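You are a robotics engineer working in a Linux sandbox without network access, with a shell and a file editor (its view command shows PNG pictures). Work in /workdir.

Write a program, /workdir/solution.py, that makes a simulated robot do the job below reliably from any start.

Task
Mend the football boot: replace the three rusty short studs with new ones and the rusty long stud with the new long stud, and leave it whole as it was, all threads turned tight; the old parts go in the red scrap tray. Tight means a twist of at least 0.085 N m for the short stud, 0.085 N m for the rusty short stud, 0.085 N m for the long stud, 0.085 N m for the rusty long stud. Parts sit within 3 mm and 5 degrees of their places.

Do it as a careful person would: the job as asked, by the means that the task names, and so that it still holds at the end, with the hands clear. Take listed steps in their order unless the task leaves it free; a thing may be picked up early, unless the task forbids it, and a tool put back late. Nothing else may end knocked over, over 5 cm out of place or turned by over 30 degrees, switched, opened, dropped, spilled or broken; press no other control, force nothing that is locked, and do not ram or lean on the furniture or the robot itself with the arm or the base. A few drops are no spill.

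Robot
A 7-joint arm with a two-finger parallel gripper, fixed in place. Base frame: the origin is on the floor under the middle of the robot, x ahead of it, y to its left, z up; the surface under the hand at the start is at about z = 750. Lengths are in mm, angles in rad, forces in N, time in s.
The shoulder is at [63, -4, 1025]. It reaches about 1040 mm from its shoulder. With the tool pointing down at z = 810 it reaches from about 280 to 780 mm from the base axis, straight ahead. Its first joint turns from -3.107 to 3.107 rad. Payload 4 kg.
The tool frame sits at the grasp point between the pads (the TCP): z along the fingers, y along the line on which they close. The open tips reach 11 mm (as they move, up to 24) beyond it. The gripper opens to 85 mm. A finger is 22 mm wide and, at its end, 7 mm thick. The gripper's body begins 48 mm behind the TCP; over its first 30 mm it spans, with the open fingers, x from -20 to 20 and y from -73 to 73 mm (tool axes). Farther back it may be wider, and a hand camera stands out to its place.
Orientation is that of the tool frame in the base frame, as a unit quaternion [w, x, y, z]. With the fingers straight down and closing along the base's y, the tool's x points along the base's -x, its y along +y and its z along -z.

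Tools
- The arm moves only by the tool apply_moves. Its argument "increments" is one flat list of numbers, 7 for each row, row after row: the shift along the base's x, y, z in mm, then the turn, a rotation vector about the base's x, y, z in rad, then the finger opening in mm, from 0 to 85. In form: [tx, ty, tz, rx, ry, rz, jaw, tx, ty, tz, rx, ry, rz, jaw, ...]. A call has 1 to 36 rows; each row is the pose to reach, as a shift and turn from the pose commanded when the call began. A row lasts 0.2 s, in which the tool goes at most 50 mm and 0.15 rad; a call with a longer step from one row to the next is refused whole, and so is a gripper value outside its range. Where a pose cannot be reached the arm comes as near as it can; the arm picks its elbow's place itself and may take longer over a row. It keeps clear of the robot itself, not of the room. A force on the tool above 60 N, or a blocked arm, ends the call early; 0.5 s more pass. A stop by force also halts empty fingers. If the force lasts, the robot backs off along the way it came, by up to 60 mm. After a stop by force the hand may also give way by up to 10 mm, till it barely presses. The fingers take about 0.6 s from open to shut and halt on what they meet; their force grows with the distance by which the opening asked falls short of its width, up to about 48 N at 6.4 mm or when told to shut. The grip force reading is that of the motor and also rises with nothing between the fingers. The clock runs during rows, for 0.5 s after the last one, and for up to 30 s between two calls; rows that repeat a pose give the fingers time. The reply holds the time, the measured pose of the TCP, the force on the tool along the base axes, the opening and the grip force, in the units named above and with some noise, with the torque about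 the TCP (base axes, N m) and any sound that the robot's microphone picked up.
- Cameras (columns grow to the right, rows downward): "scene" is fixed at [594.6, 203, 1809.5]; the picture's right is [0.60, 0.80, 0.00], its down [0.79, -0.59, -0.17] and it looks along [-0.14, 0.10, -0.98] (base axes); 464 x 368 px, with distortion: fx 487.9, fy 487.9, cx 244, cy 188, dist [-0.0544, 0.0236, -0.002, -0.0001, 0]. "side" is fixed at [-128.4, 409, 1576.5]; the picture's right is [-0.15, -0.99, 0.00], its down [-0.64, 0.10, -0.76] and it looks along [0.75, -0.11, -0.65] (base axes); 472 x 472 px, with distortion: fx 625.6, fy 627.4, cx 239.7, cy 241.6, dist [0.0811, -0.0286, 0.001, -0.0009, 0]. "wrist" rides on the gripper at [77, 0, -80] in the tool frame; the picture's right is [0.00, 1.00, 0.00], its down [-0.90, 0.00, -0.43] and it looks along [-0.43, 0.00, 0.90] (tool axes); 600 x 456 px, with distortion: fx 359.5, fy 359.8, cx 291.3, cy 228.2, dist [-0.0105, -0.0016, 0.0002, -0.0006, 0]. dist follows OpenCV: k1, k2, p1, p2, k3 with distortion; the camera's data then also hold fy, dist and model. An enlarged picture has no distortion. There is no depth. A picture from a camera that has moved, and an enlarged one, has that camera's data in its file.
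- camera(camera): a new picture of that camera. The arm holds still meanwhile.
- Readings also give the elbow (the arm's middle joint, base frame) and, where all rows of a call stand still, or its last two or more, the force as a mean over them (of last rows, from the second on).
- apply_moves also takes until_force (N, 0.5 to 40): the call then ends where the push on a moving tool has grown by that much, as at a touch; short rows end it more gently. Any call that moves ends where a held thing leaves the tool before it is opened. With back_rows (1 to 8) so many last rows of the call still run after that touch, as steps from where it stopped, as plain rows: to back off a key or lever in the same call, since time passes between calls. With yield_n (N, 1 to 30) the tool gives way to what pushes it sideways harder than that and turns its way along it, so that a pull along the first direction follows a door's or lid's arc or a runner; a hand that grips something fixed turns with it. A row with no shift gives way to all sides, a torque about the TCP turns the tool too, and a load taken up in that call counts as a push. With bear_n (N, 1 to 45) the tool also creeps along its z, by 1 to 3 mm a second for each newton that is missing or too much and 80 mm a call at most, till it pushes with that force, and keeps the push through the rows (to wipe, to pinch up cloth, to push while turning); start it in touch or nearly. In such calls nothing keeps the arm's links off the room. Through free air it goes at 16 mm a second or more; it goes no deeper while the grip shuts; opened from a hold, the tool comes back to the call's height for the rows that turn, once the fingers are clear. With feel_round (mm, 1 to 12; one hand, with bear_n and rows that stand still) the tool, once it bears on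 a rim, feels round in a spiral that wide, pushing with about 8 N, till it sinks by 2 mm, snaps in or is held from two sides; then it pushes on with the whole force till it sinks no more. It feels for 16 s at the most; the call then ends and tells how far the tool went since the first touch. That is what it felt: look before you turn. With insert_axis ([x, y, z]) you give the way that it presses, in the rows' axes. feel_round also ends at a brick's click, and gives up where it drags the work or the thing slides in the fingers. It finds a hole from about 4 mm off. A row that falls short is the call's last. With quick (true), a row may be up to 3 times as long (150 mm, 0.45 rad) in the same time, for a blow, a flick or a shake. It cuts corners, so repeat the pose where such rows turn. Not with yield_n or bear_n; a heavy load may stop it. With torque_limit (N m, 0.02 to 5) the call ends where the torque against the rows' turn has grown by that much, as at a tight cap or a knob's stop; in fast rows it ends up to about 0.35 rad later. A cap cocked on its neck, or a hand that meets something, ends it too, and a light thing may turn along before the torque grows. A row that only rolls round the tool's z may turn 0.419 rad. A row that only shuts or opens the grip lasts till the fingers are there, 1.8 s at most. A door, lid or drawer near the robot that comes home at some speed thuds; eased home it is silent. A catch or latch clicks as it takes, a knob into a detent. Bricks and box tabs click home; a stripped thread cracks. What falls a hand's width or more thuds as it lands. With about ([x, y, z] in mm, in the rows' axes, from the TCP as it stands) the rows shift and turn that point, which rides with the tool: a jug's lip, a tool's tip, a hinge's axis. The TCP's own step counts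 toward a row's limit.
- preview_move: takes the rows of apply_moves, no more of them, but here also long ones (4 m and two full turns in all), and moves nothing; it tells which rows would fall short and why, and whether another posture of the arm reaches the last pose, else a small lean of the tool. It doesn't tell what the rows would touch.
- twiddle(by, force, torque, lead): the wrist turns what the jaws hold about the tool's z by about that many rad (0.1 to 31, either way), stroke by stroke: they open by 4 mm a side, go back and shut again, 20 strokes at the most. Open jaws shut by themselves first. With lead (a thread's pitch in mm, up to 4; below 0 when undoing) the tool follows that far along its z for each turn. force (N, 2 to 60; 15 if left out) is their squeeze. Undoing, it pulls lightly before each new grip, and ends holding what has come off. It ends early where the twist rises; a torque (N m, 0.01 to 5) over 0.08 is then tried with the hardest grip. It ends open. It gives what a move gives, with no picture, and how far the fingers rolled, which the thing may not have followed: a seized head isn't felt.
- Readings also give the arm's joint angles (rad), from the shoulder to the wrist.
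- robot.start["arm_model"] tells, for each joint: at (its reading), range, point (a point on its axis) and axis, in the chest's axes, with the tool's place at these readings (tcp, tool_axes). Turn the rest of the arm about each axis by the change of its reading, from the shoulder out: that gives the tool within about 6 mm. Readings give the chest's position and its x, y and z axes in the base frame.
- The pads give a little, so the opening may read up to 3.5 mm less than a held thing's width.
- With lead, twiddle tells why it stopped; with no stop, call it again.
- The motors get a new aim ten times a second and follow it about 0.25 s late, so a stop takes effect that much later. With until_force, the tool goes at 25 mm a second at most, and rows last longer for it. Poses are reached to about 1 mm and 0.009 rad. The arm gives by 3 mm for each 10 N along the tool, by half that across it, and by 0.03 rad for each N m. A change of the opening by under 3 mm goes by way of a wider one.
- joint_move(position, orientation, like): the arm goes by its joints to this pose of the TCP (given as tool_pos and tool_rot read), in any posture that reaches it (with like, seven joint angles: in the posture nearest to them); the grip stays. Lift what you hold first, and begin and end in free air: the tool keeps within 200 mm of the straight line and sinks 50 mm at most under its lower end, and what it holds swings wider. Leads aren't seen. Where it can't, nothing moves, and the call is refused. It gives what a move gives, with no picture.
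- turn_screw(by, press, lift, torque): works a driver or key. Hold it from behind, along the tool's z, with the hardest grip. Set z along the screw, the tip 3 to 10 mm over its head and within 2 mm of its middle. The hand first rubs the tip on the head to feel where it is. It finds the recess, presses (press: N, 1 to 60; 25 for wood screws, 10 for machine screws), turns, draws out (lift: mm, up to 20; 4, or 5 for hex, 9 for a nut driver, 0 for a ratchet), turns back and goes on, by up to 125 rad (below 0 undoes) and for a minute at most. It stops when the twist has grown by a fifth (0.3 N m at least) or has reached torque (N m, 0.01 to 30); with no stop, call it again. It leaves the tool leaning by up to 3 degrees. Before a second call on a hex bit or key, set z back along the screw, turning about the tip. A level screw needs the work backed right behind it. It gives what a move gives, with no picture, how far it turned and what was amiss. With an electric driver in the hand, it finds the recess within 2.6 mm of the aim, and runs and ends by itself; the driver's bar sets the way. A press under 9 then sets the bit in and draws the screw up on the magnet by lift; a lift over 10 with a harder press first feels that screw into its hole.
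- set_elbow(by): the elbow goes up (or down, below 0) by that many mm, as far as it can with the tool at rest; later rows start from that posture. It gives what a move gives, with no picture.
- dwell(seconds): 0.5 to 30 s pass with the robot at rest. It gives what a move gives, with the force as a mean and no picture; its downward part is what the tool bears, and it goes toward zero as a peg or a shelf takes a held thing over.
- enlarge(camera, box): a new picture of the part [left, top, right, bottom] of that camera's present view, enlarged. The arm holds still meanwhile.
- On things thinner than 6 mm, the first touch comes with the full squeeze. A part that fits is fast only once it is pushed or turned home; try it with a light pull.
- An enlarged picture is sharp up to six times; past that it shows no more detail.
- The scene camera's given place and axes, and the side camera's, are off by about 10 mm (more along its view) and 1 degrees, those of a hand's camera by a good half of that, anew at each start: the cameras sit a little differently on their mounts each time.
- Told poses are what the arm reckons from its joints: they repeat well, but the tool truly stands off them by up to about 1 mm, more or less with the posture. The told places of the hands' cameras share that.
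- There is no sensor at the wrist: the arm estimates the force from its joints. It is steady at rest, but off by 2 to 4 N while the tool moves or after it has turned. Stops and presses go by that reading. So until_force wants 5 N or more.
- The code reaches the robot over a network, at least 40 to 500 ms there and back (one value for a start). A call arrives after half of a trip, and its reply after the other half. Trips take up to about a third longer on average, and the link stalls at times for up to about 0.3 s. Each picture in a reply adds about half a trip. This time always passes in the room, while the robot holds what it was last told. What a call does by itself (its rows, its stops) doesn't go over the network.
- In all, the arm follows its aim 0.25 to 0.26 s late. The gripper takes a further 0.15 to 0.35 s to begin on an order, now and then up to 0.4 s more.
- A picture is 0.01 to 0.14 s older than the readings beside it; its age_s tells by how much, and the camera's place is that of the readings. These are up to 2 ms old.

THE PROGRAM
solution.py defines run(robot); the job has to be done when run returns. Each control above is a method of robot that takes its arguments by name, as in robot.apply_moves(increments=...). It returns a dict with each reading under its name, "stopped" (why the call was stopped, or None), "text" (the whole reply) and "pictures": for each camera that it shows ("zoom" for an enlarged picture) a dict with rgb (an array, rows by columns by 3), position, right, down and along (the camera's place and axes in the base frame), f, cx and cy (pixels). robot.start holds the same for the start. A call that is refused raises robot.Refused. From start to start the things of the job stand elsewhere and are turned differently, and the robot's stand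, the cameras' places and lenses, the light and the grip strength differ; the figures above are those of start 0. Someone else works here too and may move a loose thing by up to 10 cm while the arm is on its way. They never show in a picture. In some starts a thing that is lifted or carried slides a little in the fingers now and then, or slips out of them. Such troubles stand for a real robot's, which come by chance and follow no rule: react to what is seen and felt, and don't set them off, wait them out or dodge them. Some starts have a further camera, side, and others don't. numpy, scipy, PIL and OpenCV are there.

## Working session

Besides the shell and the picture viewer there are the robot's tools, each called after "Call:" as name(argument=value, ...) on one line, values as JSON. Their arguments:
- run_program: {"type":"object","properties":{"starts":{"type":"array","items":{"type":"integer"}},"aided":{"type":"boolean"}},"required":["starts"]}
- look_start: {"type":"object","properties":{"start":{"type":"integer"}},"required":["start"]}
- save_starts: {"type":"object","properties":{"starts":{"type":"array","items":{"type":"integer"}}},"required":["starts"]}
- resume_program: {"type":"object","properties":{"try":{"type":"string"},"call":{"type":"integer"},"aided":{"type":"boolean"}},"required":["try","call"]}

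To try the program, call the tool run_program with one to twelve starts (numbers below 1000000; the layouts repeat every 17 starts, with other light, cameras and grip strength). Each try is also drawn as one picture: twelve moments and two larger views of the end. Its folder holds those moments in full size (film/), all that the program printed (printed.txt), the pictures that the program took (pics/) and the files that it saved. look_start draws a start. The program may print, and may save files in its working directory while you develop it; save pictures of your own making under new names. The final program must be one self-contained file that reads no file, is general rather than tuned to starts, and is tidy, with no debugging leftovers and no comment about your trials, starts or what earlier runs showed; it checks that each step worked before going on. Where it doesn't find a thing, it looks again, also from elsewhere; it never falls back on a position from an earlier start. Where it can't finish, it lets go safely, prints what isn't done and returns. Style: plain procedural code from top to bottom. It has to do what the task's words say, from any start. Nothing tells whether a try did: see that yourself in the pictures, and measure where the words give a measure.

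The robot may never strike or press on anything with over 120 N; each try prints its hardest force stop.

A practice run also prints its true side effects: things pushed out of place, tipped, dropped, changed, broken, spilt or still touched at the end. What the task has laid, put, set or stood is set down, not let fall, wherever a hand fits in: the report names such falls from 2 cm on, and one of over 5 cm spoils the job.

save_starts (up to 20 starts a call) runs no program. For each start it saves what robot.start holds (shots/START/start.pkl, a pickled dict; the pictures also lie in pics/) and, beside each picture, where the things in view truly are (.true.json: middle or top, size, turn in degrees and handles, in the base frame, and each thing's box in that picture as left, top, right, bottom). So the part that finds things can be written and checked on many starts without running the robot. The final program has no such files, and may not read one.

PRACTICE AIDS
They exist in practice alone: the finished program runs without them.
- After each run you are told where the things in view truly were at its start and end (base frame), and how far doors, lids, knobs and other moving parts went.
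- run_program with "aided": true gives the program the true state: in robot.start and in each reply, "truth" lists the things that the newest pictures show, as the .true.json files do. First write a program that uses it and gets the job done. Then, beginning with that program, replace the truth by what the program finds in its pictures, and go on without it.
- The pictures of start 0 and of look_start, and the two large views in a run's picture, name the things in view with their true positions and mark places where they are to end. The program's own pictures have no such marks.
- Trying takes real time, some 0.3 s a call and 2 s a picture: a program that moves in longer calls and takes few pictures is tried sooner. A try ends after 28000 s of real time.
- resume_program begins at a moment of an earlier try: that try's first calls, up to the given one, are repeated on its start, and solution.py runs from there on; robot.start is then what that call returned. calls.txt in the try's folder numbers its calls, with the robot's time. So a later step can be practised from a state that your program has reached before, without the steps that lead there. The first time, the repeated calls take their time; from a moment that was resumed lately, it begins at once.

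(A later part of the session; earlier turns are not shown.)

View /workdir/my/all_scene0.png

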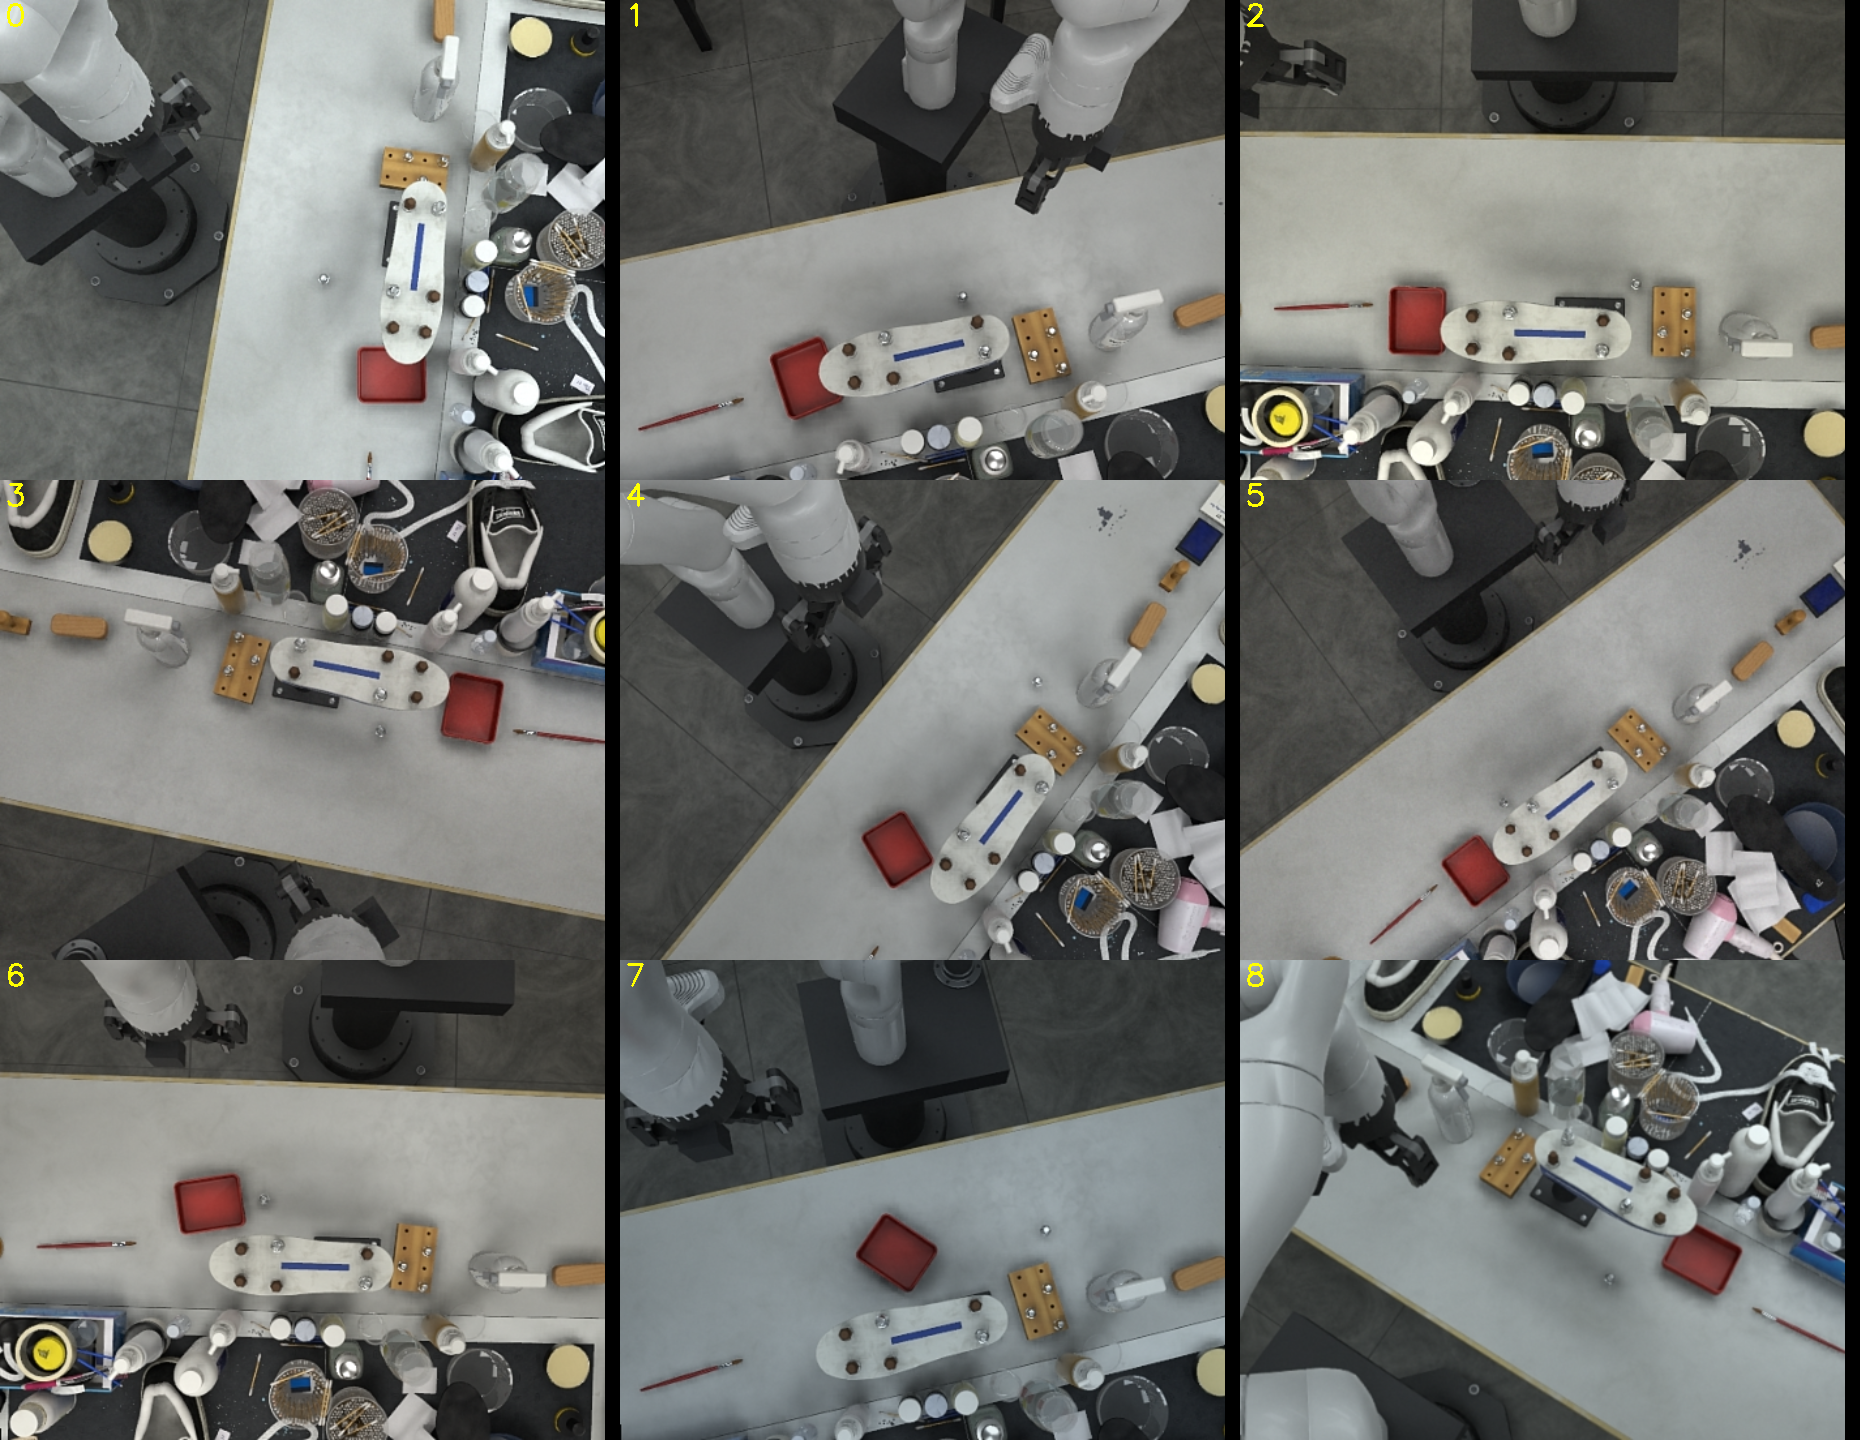

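View /workdir/my/all_wrist0.png

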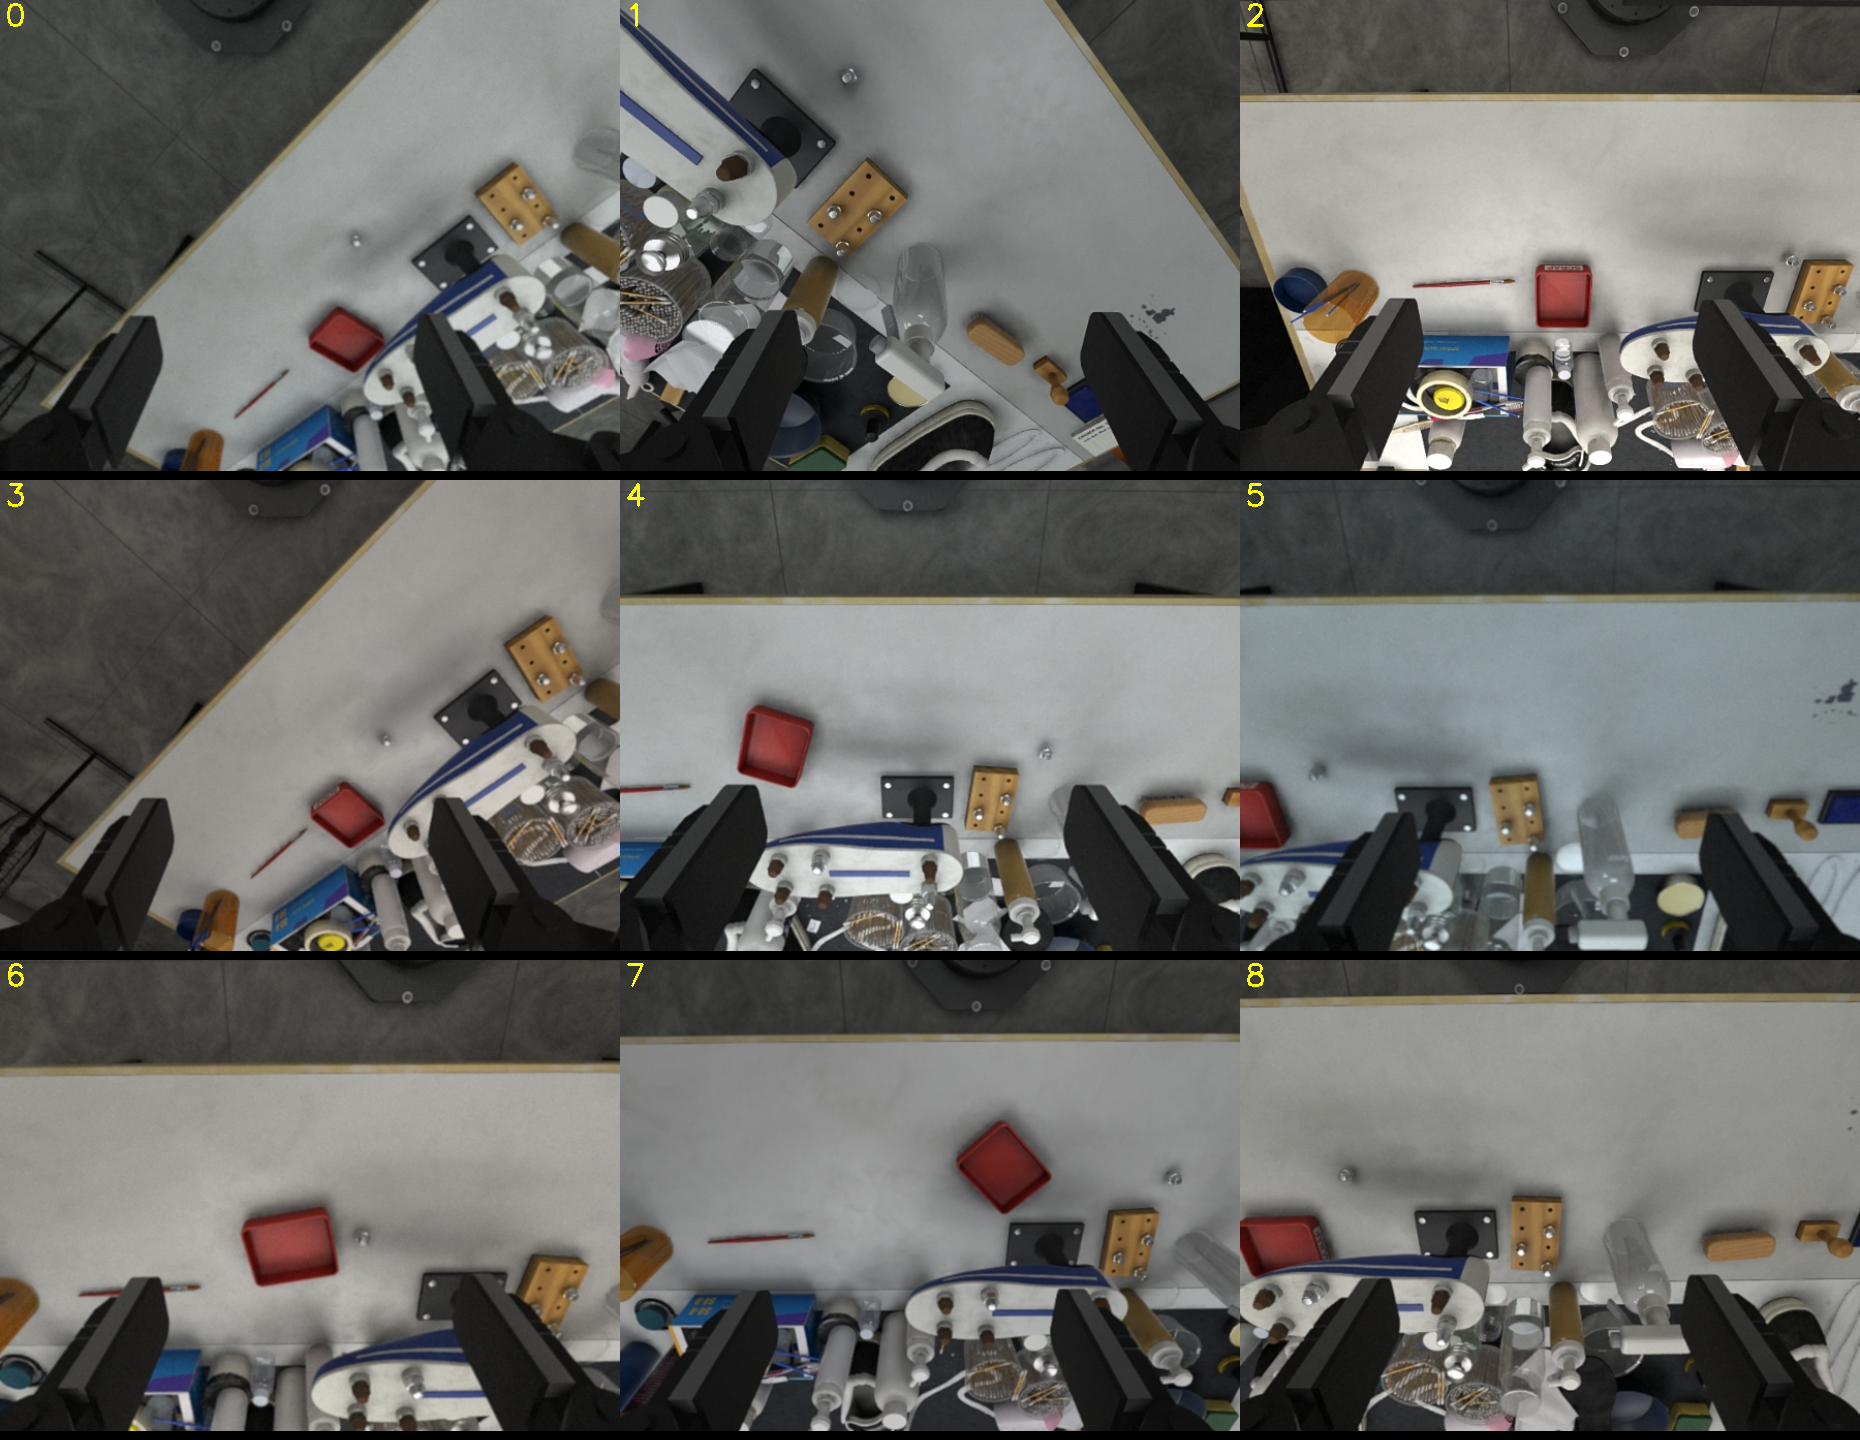

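View /workdir/my/all_scene1.png

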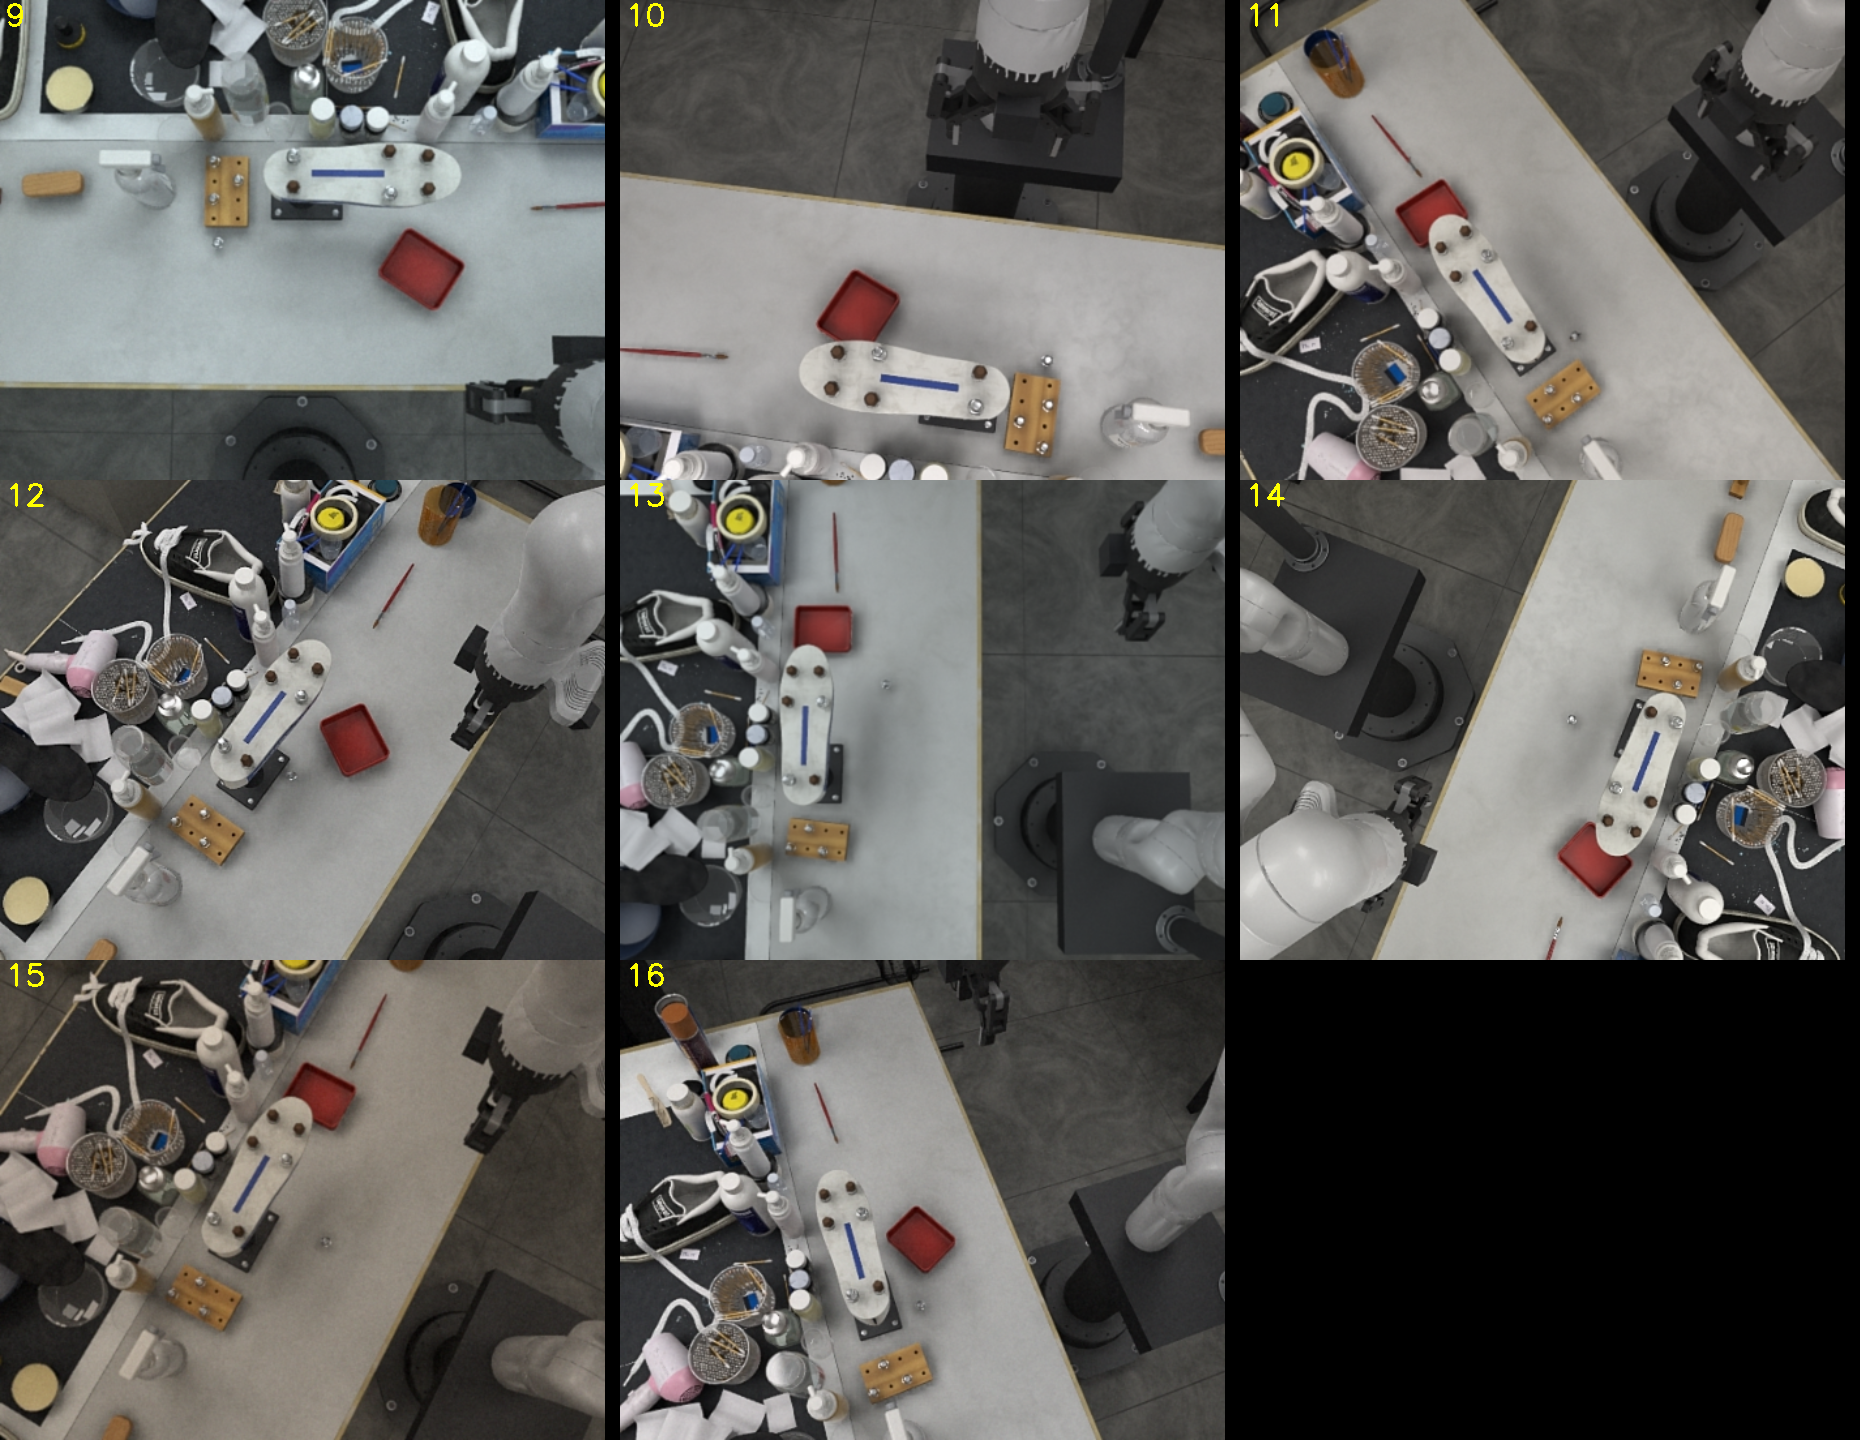

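Call:
look_start(start=11)

```text
t: 0.0
tool_pos: [365.0, 92.2, 1197.3]
tool_rot: [0.001, -0.001, 1.0, 0.0]
wrist_force: [0.0, 0.0, 0.0]
torque: [0.0, 0.0, 0.0]
width: 85.3
grasp_force: 0.0
joint angles: [2.135, -0.363, 1.312, 1.379, 0.365, 1.841, 2.405]
elbow: [145.0, -116.0, 1419.7]
chest position: [-0.0, -0.0, 1024.9]
chest axes: [[1.0, 0.0004, 0.0], [-0.0004, 1.0, 0.0], [0.0, 0.0, 1.0]]
pictures: runs/002_start11/pics/000_scene.png, runs/002_start11/pics/000_wrist.png, runs/002_start11/pics/000_side.png
```

```bash
cd /workdir; mkdir -p dev; cat > dev/base.py <<'E'
import numpy as np, cv2, pickle
from scipy.spatial.transform import Rotation as Rot

def qR(q): return Rot.from_quat([q[1],q[2],q[3],q[0]]).as_matrix()
def Rq(R):
    q=Rot.from_matrix(R).as_quat(); return [float(q[3]),float(q[0]),float(q[1]),float(q[2])]
DOWN=np.diag([-1.,1,-1])
def Rz(a): return Rot.from_rotvec([0,0,a]).as_matrix()
def down(yaw,pitch=0.0): return Rz(yaw)@Rot.from_rotvec([0,pitch,0]).as_matrix()@DOWN
class S: pass
def init(robot):
    S.robot=robot; S.r=robot.start; S.p=np.array(S.r['tool_pos'],float); S.R=qR(S.r['tool_rot']); S.jaw=85.; S.n=0
def show(tag,r):
    print(tag,'|',' ; '.join(l for l in r['text'].split('\n') if not l.startswith(('chest','elbow','pictures'))),flush=True)
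def sync(r):
    S.r=r; S.p=np.array(r['tool_pos'],float); S.R=qR(r['tool_rot'])
def move(p=None,R=None,jaw=None,step=40,astep=0.14,hold=1,tag='move',**kw):
    p=S.p if p is None else np.array(p,float); R=S.R if R is None else R; jaw=S.jaw if jaw is None else jaw
    d=p-S.p; rv=Rot.from_matrix(R@S.R.T).as_rotvec()
    n=max(1,int(np.ceil(max(np.linalg.norm(d)/step,np.linalg.norm(rv)/astep))))
    rows=[list(d*k/n)+list(rv*k/n)+[jaw] for k in range(1,n+1)]
    rows+= [rows[-1]]*hold
    r=S.robot.apply_moves(increments=[float(v) for row in rows for v in row],**kw)
    S.jaw=jaw; S.r=r
    if r['stopped']: sync(r)
    else: S.p=p; S.R=R
    show(tag,r)
    return r
def keep(name,r):
    pickle.dump(r,open(name+'.pkl','wb'))
def pic(name,box=None):
    r=S.robot.camera(camera='wrist') if box is None else S.robot.enlarge(camera='wrist',box=box)
    keep(name,r); return r
def truth(r,name):
    out=[]
    t=r['truth']
    return t
E
cat > dev/e1.py <<'E'
def run(robot):
    init(robot)
    print(robot.start['truth'] if 'truth' in robot.start else None)
    yaw=np.radians(45)
    fw=np.array([np.cos(yaw),np.sin(yaw),0])
    r=move([560,340,1080],down(yaw)); print(r.keys(), list(r['pictures'].keys()))
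    pic('a')
    move([631,295,1000],down(yaw)); pic('b'); pic('b2',[225,150,375,264])
    move([631,295,950],down(yaw)); pic('c'); pic('c2',[200,240,400,392])
    move([504,425,1000],down(yaw)); pic('d'); pic('d2',[200,150,500,378])
    move([440,510,1000],down(yaw)); pic('e')
    move([422,508,860],down(yaw),jaw=50); pic('f'); pic('f2',[200,150,400,302])
    move([422,508,1000],down(yaw))
    move([501,268,1000],down(yaw))
    move([501,268,850],down(yaw)); pic('g'); pic('g2',[240,190,340,266])
    move([501,268,800],down(yaw)); pic('h'); pic('h2',[220,260,370,374])
E
cat dev/base.py dev/e1.py > solution.py
```

```text
(no output)
```

Call:
run_program(starts=[0], aided=true)

```text
start 0: the program ran to its end; ended at 26 s after 24 calls; force stops 0; side effects: none; picture: runs/003_start0/film.png
truly, at the start (base frame, mm): short stud middle [501.0, 268.0, 761.0], turned -145.0 degrees; short stud middle [422.0, 508.0, 775.0], turned -45.0 degrees; short stud middle [590.0, 327.0, 918.0], turned 45.0 degrees; short stud middle [470.0, 502.0, 775.0], turned -45.0 degrees; long stud middle [464.0, 550.0, 778.0], turned -45.0 degrees; long stud middle [534.0, 455.0, 922.0], turned 45.0 degrees; rusty short stud middle [631.0, 295.0, 918.0], turned 45.0 degrees; rusty short stud middle [664.0, 327.0, 918.0], turned 45.0 degrees; rusty short stud middle [631.0, 368.0, 918.0], turned 45.0 degrees; rusty long stud middle [504.0, 425.0, 922.0], turned 45.0 degrees; scrap tray top [694.0, 262.0, 754.0], turned 143.0 degrees
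truly, at the end (base frame, mm): short stud middle [501.0, 268.0, 761.0], turned -145.0 degrees; short stud middle [422.0, 508.0, 775.0], turned -45.0 degrees; short stud middle [590.0, 327.0, 918.0], turned 45.0 degrees; short stud middle [470.0, 502.0, 775.0], turned -45.0 degrees; long stud middle [464.0, 550.0, 778.0], turned -45.0 degrees; long stud middle [534.0, 455.0, 922.0], turned 45.0 degrees; rusty short stud middle [631.0, 295.0, 918.0], turned 45.0 degrees; rusty short stud middle [664.0, 327.0, 918.0], turned 45.0 degrees; rusty short stud middle [631.0, 368.0, 918.0], turned 45.0 degrees; rusty long stud middle [504.0, 425.0, 922.0], turned 45.0 degrees; scrap tray top [694.0, 262.0, 754.0], turned 143.0 degrees; red scrap tray middle [694.0, 262.0, 764.0], turned 143.0 degrees; lid middle [684.0, 429.0, 811.0], turned 135.0 degrees; black dye bottle middle [684.0, 429.0, 782.0], turned 135.0 degrees; stud rack middle [446.0, 505.0, 760.0], turned -45.0 degrees; lid middle [658.0, 458.0, 811.0], turned 135.0 degrees
truly, parts that move: conditioner bottle pump slides from 0 (shut) to 11 (open) mm: -0 at the start, -0 to -0 on the way, -0 at the end; white foam cleaner bottle pump slides from 0 (shut) to 11 (open) mm: -0 at the start, -0 to -0 on the way, -0 at the end; water mister trigger turns from 0 (shut) to 22 (open) degrees: -0 at the start, -0 to -0 on the way, -0 at the end; amber soap bottle pump slides from 0 (shut) to 11 (open) mm: -0 at the start, -0 to -0 on the way, -0 at the end; acetone dish pump slides from 0 (shut) to 6 (open) mm: -0 at the start, -0 to -0 on the way, -0 at the end
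: 8.0 ; tool_pos: [631.1, 295.1, 950.8] ; tool_rot: [0.001, -0.384, 0.924, -0.001] ; wrist_force: [-0.8, -0.2, -0.2] ; torque: [0.07, -0.16, -0.09] ; width: 85.2 ; grasp_force: 0.1 ; joint angles: [0.168, 1.257, -1.676, 0.731, 1.435, 1.871, 2.991] ; joints allow a turn about the tool's z of: [6.109, 0.0]
move | t: 10.9 ; tool_pos: [503.4, 425.8, 1000.2] ; tool_rot: [0.002, -0.384, 0.924, -0.001] ; wrist_force: [1.4, -1.7, 0.3] ; torque: [0.2, 0.13, -0.05] ; width: 85.2 ; grasp_force: 0.1 ; joint angles: [0.417, 1.141, -1.595, 0.784, 1.278, 1.887, 2.677] ; joints allow a turn about the tool's z of: [5.934, -0.349]
move | t: 13.4 ; tool_pos: [440.0, 510.2, 999.9] ; tool_rot: [0.001, -0.384, 0.924, -0.002] ; wrist_force: [-0.1, -1.2, -0.6] ; torque: [0.21, -0.1, 0.05] ; width: 85.2 ; grasp_force: 0.0 ; joint angles: [0.656, 1.14, -1.517, 0.628, 1.269, 1.887, 2.609] ; joints allow a turn about the tool's z of: [5.76, -0.349]
move | t: 15.8 ; tool_pos: [421.7, 507.7, 859.6] ; tool_rot: [0.001, -0.383, 0.924, -0.001] ; wrist_force: [0.2, -1.9, -1.3] ; torque: [0.24, -0.01, 0.08] ; width: 50.1 ; grasp_force: 0.0 ; joint angles: [0.531, 1.311, -1.499, 1.016, 1.314, 1.648, 2.381] ; joints allow a turn about the tool's z of: [6.283, -0.698]
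move | t: 18.6 ; tool_pos: [421.7, 508.6, 1000.3] ; tool_rot: [0.001, -0.384, 0.923, 0.0] ; wrist_force: [1.2, -2.4, 0.2] ; torque: [0.32, 0.17, 0.01] ; width: 50.1 ; grasp_force: 0.1 ; joint angles: [0.634, 1.129, -1.531, 0.721, 1.243, 1.873, 2.534] ; joints allow a turn about the tool's z of: [5.76, -0.524]
move | t: 21.0 ; tool_pos: [501.0, 267.7, 1000.1] ; tool_rot: [0.001, -0.384, 0.923, 0.0] ; wrist_force: [-0.1, 0.0, -0.1] ; torque: [-0.06, -0.05, -0.03] ; width: 50.1 ; grasp_force: 0.0 ; joint angles: [-0.042, 1.07, -1.674, 1.272, 1.112, 1.799, 2.618] ; joints allow a turn about the tool's z of: [6.283, -0.524]
move | t: 22.8 ; tool_pos: [501.2, 267.9, 849.8] ; tool_rot: [0.001, -0.384, 0.923, 0.0] ; wrist_force: [0.4, -0.2, 0.8] ; torque: [0.04, -0.08, 0.07] ; width: 50.4 ; grasp_force: 0.1 ; joint angles: [-0.08, 1.272, -1.548, 1.513, 1.274, 1.567, 2.499] ; joints allow a turn about the tool's z of: [6.283, -0.524]
move | t: 25.1 ; tool_pos: [500.7, 268.4, 800.1] ; tool_rot: [0.001, -0.384, 0.923, 0.0] ; wrist_force: [0.6, -0.7, 0.2] ; torque: [0.04, 0.02, 0.08] ; width: 50.1 ; grasp_force: 0.0 ; joint angles: [-0.08, 1.346, -1.497, 1.555, 1.346, 1.503, 2.47] ; joints allow a turn about the tool's z of: [6.283, -0.524]
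```

```bash
cd /workdir; ls runs/003_start0 runs/003_start0/*/; cat runs/003_start0/calls.txt | cut -c1-200; head -c 5000 runs/003_start0/printed.txt
```

```text
runs/003_start0:
a.pkl
b.pkl
b2.pkl
c.pkl
c2.pkl
calls.txt
d.pkl
d2.pkl
e.pkl
f.pkl
f2.pkl
film
film.png
g.pkl
g2.pkl
h.pkl
h2.pkl
pics
printed.txt
solution.py

runs/003_start0/film/:
00_0s.png
01_0s.png
02_6s.png
03_6s.png
04_11s.png
05_11s.png
06_16s.png
07_16s.png
08_23s.png
09_23s.png
10_26s.png
11_26s.png

runs/003_start0/pics/:
000_scene.json
000_scene.png
000_side.json
000_side.png
000_wrist.json
000_wrist.png
002_wrist.json
002_wrist.png
005_wrist.json
005_wrist.png
006_zoom.json
006_zoom.png
008_wrist.json
008_wrist.png
009_zoom.json
009_zoom.png
012_wrist.json
012_wrist.png
013_zoom.json
013_zoom.png
015_wrist.json
015_wrist.png
017_wrist.json
017_wrist.png
019_zoom.json
019_zoom.png
024_wrist.json
024_wrist.png
025_zoom.json
025_zoom.png
027_wrist.json
027_wrist.png
028_zoom.json
028_zoom.png
1 3.1 s apply_moves
2 3.4 s camera
3 5.7 s apply_moves
4 6.0 s camera
5 6.4 s enlarge
6 8.0 s apply_moves
7 8.3 s camera
8 8.8 s enlarge
9 10.9 s apply_moves
10 11.2 s camera
11 11.7 s enlarge
12 13.4 s apply_moves
13 13.8 s camera
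14 15.8 s apply_moves
15 16.1 s camera
16 16.5 s enlarge
17 18.6 s apply_moves
18 21.0 s apply_moves
19 22.8 s apply_moves
20 23.1 s camera
21 23.6 s enlarge
22 25.1 s apply_moves
23 25.4 s camera
24 25.9 s enlarge
[{'name': 'short stud', 'centre': [501.0, 268.0, 761.0], 'size': [16.0, 18.0, 22.0], 'yaw': -145.0, 'tilt': 0, 'foot_top_z': [750.0, 772.0]}, {'name': 'short stud', 'centre': [422.0, 508.0, 775.0], 'size': [16.0, 18.0, 22.0], 'yaw': -45.0, 'tilt': 0, 'foot_top_z': [764.0, 786.0]}, {'name': 'short stud', 'centre': [590.0, 327.0, 918.0], 'size': [16.0, 18.0, 22.0], 'yaw': 45.0, 'tilt': 0, 'foot_top_z': [907.0, 929.0]}, {'name': 'short stud', 'centre': [470.0, 502.0, 775.0], 'size': [16.0, 18.0, 22.0], 'yaw': -45.0, 'tilt': 0, 'foot_top_z': [764.0, 786.0]}, {'name': 'long stud', 'centre': [464.0, 550.0, 778.0], 'size': [16.0, 18.0, 29.0], 'yaw': -45.0, 'tilt': 0, 'foot_top_z': [764.0, 793.0]}, {'name': 'long stud', 'centre': [534.0, 455.0, 922.0], 'size': [16.0, 18.0, 29.0], 'yaw': 45.0, 'tilt': 0, 'foot_top_z': [907.0, 936.0]}, {'name': 'rusty short stud', 'centre': [631.0, 295.0, 918.0], 'size': [16.0, 18.0, 22.0], 'yaw': 45.0, 'tilt': 0, 'foot_top_z': [907.0, 929.0]}, {'name': 'rusty short stud', 'centre': [664.0, 327.0, 918.0], 'size': [16.0, 18.0, 22.0], 'yaw': 45.0, 'tilt': 0, 'foot_top_z': [907.0, 929.0]}, {'name': 'rusty short stud', 'centre': [631.0, 368.0, 918.0], 'size': [16.0, 18.0, 22.0], 'yaw': 45.0, 'tilt': 0, 'foot_top_z': [907.0, 929.0]}, {'name': 'rusty long stud', 'centre': [504.0, 425.0, 922.0], 'size': [16.0, 18.0, 29.0], 'yaw': 45.0, 'tilt': 0, 'foot_top_z': [907.0, 936.0]}, {'name': 'scrap tray', 'top': [694.0, 262.0, 754.0], 'size': [84.0, 104.0], 'yaw': 143.0}]
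move | t: 3.1 ; tool_pos: [560.3, 340.0, 1080.0] ; tool_rot: [-0.001, -0.383, 0.924, 0.002] ; wrist_force: [-0.6, -1.5, -0.3] ; torque: [0.14, -0.1, -0.1] ; width: 85.2 ; grasp_force: 0.0 ; joint angles: [0.368, 0.92, -1.061, 0.539, 0.817, 1.897, 3.063] ; joints allow a turn about the tool's z of: [6.283, 0.0]
dict_keys(['stopped', 'text', 't', 'tool_pos', 'tool_rot', 'wrist_force', 'torque', 'width', 'grasp_force', 'joint angles', 'elbow', "joints allow a turn about the tool's z of", 'chest position', 'chest axes', 'truth', 'pictures']) []
move | t: 5.7 ; tool_pos: [630.2, 295.0, 999.2] ; tool_rot: [0.001, -0.384, 0.924, 0.0] ; wrist_force: [-2.7, 0.6, 1.0] ; torque: [-0.15, -0.44, -0.08] ; width: 85.2 ; grasp_force: 0.1 ; joint angles: [0.237, 1.236, -1.866, 0.59, 1.623, 2.011, 3.061] ; joints allow a turn about the tool's z of: [6.109, 0.0]
move | t: 8.0 ; tool_pos: [631.1, 295.1, 950.8] ; tool_rot: [0.001, -0.384, 0.924, -0.001] ; wrist_force: [-0.8, -0.2, -0.2] ; torque: [0.07, -0.16, -0.09] ; width: 85.2 ; grasp_force: 0.1 ; joint angles: [0.168, 1.257, -1.676, 0.731, 1.435, 1.871, 2.991] ; joints allow a turn about the tool's z of: [6.109, 0.0]
move | t: 10.9 ; tool_pos: [503.4, 425.8, 1000.2] ; tool_rot: [0.002, -0.384, 0.924, -0.001] ; wrist_force: [1.4, -1.7, 0.3] ; torque: [0.2, 0.13, -0.05] ; width: 85.2 ; grasp_force: 0.1 ; joint angles: [0.417, 1.141, -1.595, 0.784, 1.278, 1.887, 2.677] ; joints allow a turn about the tool's z of: [5.934, -0.349]
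move | t: 13.4 ; tool_pos: [440.0, 510.2, 999.9] ; tool_rot: [0.001, -0.384, 0.924, -0.002] ; wrist_force: [-0.1, -1.2, -0.6] ; torque: [0.21, -0.1, 0.05] ; width: 85.2 ; grasp_force: 0.0 ; joint angles: [0.656, 1.14, -1.517, 0.628, 1.269, 1.887, 2.609] ; joints allow a turn about the tool's z of: [5.76, -0.349]
move | t: 15.8 ; tool_pos: [421.7, 507.7, 859.6] ; tool_rot: [0.001, -0.383, 0.924, -0.001] ; wrist_force: [0.2, -1.9, -1.3] ; torque: [0.24, -0.01, 0.08] ; width: 50.1 ; grasp_force: 0.0 ; joint angles: [0.531, 1.311, -1.499, 1.016, 1.314, 1.648, 2.381] ; joints allow a turn about the tool's z of: [6.283, -0.698]
move | t: 18.6 ; tool_pos: [421.7, 508.6, 1000.3] ; tool_rot: [0.001, -0.384, 0.923, 0.0] ; wrist_force: [1.2, -2.4, 0.2] ; torque: [0.32, 0.17, 0.01] ; width: 50.1 ; grasp_force: 0.1 ; joint angles: [0.634, 1.129, -1.531, 0.721, 1.243, 1.873, 2.534] ; joints allow a turn about the tool's z of: [5.76, -0.524]
move | t: 21.0 ; tool_pos: [501.0, 267.7, 1000.1] ; tool_rot: [0.001, -0.384, 0.923, 0.0] ; wrist_force: [-0.1, 0.0, -0.1] ; torque: [-0.06, -0.05, -0.03] ; width: 50.1 ; grasp_force: 0.0 ; joint angles: [-0.042, 1.07, -1.674, 1.272, 1.112, 1.799, 2.618] ; joints allow a turn about the tool's z of: [6.283, -0.524]
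move | t: 22.8 ; tool_pos: [501.2, 267.9, 849.8] ; tool_rot: [0.001, -0.384, 0.923, 0.0] ; wrist_force: [0.4, -0.2, 0.8] ; torque: [0.04, -0.08, 0.07] ; width: 50.4 ; grasp_force: 0.1 ; joint angles: [-0.08, 1.272, -1.548, 1.513, 1.274, 1.567, 2.499] ; joints allow a turn about the tool's z of: [6.283, -0.524]
move | t: 25.1 ; tool_pos: [500.7, 268.4, 800.1] ; tool_rot: [0.001, -0.384, 0.923, 0.0] ; wrist_force: [0.6, -0.7, 0.2] ; torque: [0.04, 0.02, 0.08] ; width: 50.1 ; grasp_force: 0.0 ; joint angles: [-0.08, 1.346, -1.497, 1.555, 1.346, 1.503, 2.47] ; joints allow a turn about the tool's z of: [6.283, -0.524]
```

View /workdir/runs/003_start0/film.png

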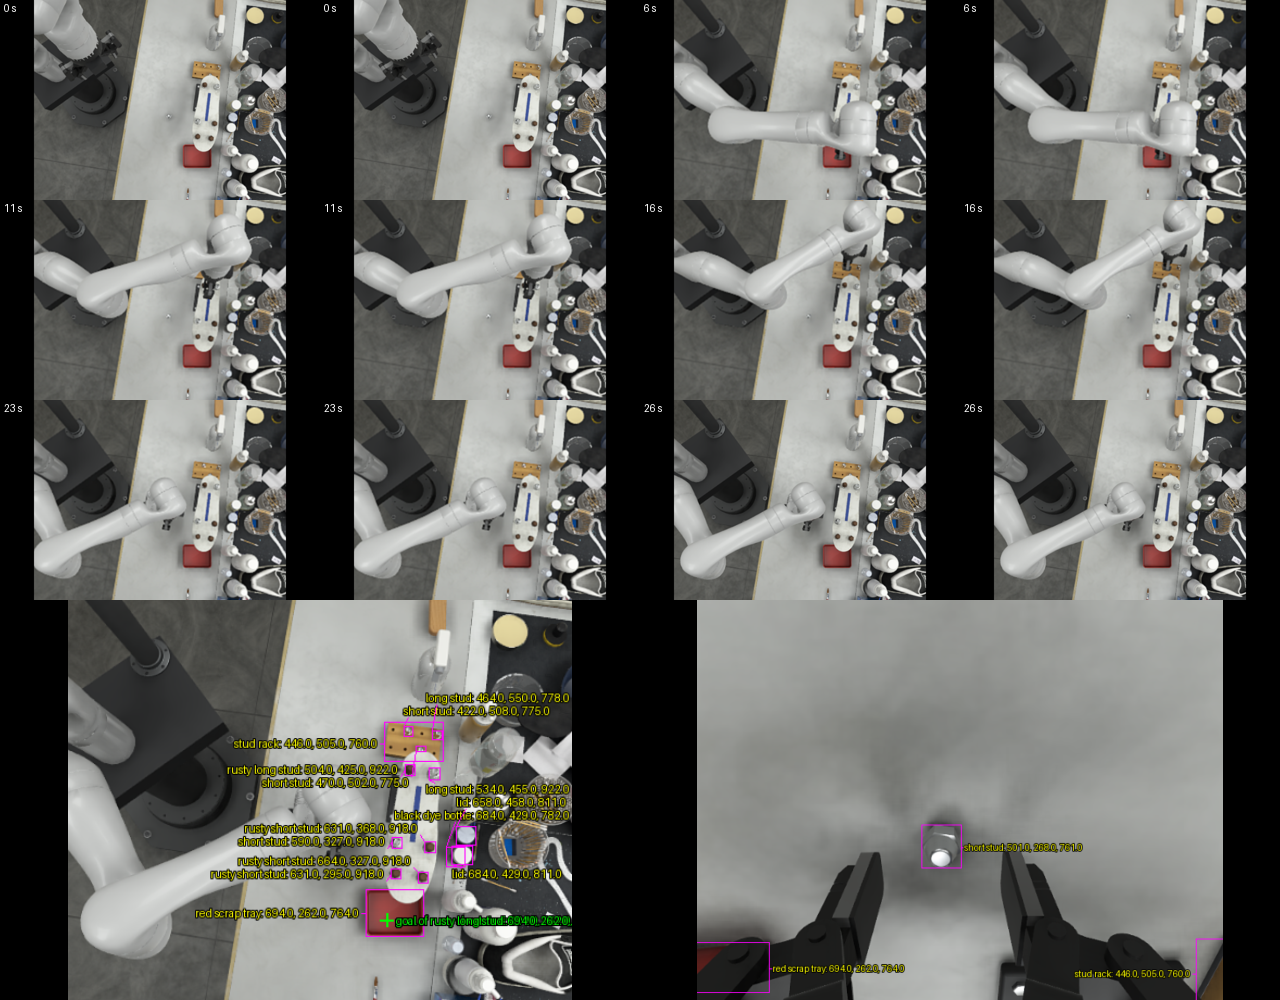

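```bash
cd /workdir; cat > dev/mont.py <<'E'
import sys, cv2, numpy as np, pickle, os
def load(f):
    if f.endswith('.pkl'):
        r=pickle.load(open(f,'rb')); p=r['pictures'] if 'pictures' in r else {'x':r}; p=list(p.values())[0]; return p['rgb'][:,:,::-1].copy()
    return cv2.imread(f)
def mont(out,ims,names,cols=3,w=600,h=456):
    rows=(len(ims)+cols-1)//cols
    W=np.zeros((rows*h,cols*w,3),np.uint8)
    for i,(im,n) in enumerate(zip(ims,names)):
        k=min(w/im.shape[1],h/im.shape[0]); im=cv2.resize(im,None,fx=k,fy=k,interpolation=cv2.INTER_AREA if k<1 else cv2.INTER_CUBIC)[:h,:w].copy()
        cv2.putText(im,n,(4,16),0,0.55,(0,255,255),1)
        W[i//cols*h:i//cols*h+im.shape[0],i%cols*w:i%cols*w+im.shape[1]]=im
    cv2.imwrite(out,W)
if __name__=='__main__':
    out=sys.argv[1]; cols=int(sys.argv[2]); w=int(sys.argv[3]); fs=sys.argv[4:]
    ims=[load(f) for f in fs]
    print([im.shape for im in ims][:4])
    mont(out,ims,[os.path.basename(f) for f in fs],cols,w,int(w*ims[0].shape[0]/ims[0].shape[1]))
E
cd runs/003_start0; python3 ../../dev/mont.py ../../my/m.png 3 600 a.pkl b.pkl b2.pkl c.pkl c2.pkl d2.pkl e.pkl f.pkl f2.pkl g2.pkl h.pkl h2.pkl; cat pics/009_zoom.json; python3 -c "
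import pickle
for f in ['b2','c2','d2','g2']:
  r=pickle.load(open(f+'.pkl','rb')); p=r['pictures']; print({k:{a:(b if a!='rgb' else b.shape) for a,b in v.items()} for k,v in p.items()})
print(r['text'])"
```

```text
[(456, 600, 3), (456, 600, 3), (453, 600, 3), (456, 600, 3)]
{"position": [576.9, 241.1, 1030.5], "right": [-0.7078, 0.7064, -0.0026], "down": [0.6365, 0.6394, 0.4311], "along": [0.3062, 0.3035, -0.9023], "f": 1068.8, "cx": 273.6, "cy": -35.0, "age_s": 0.024}{'zoom': {'position': array([ 575.9,  240.8, 1079.5]), 'right': array([-0.7077,  0.7065, -0.0027]), 'down': array([0.6366, 0.6392, 0.4315]), 'along': array([ 0.3067,  0.3036, -0.9021]), 'f': 1428.5, 'cx': 265.2, 'cy': 310.9, 'age_s': 0.05, 'rgb': (453, 600, 3)}}
{'zoom': {'position': array([ 576.9,  241.1, 1030.5]), 'right': array([-0.7078,  0.7064, -0.0026]), 'down': array([0.6365, 0.6394, 0.4311]), 'along': array([ 0.3062,  0.3035, -0.9023]), 'f': 1068.8, 'cx': 273.6, 'cy': -35.0, 'age_s': 0.024, 'rgb': (453, 600, 3)}}
{'zoom': {'position': array([ 449.4,  371.2, 1080. ]), 'right': array([-0.7081,  0.7061, -0.0023]), 'down': array([0.6363, 0.6394, 0.4315]), 'along': array([ 0.3061,  0.304 , -0.9021]), 'f': 710.9, 'cx': 182.5, 'cy': 155.3, 'age_s': 0.024, 'rgb': (453, 600, 3)}}
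{'zoom': {'position': array([446.5, 214.1, 929.9]), 'right': array([-0.7076,  0.7066, -0.0025]), 'down': array([0.6365, 0.6391, 0.4319]), 'along': array([ 0.3067,  0.304 , -0.902 ]), 'f': 2143.6, 'cx': 307.6, 'cy': 227.8, 'age_s': 0.049, 'rgb': (453, 600, 3)}}
5.96 times; it has an f, cx and cy of its own
```

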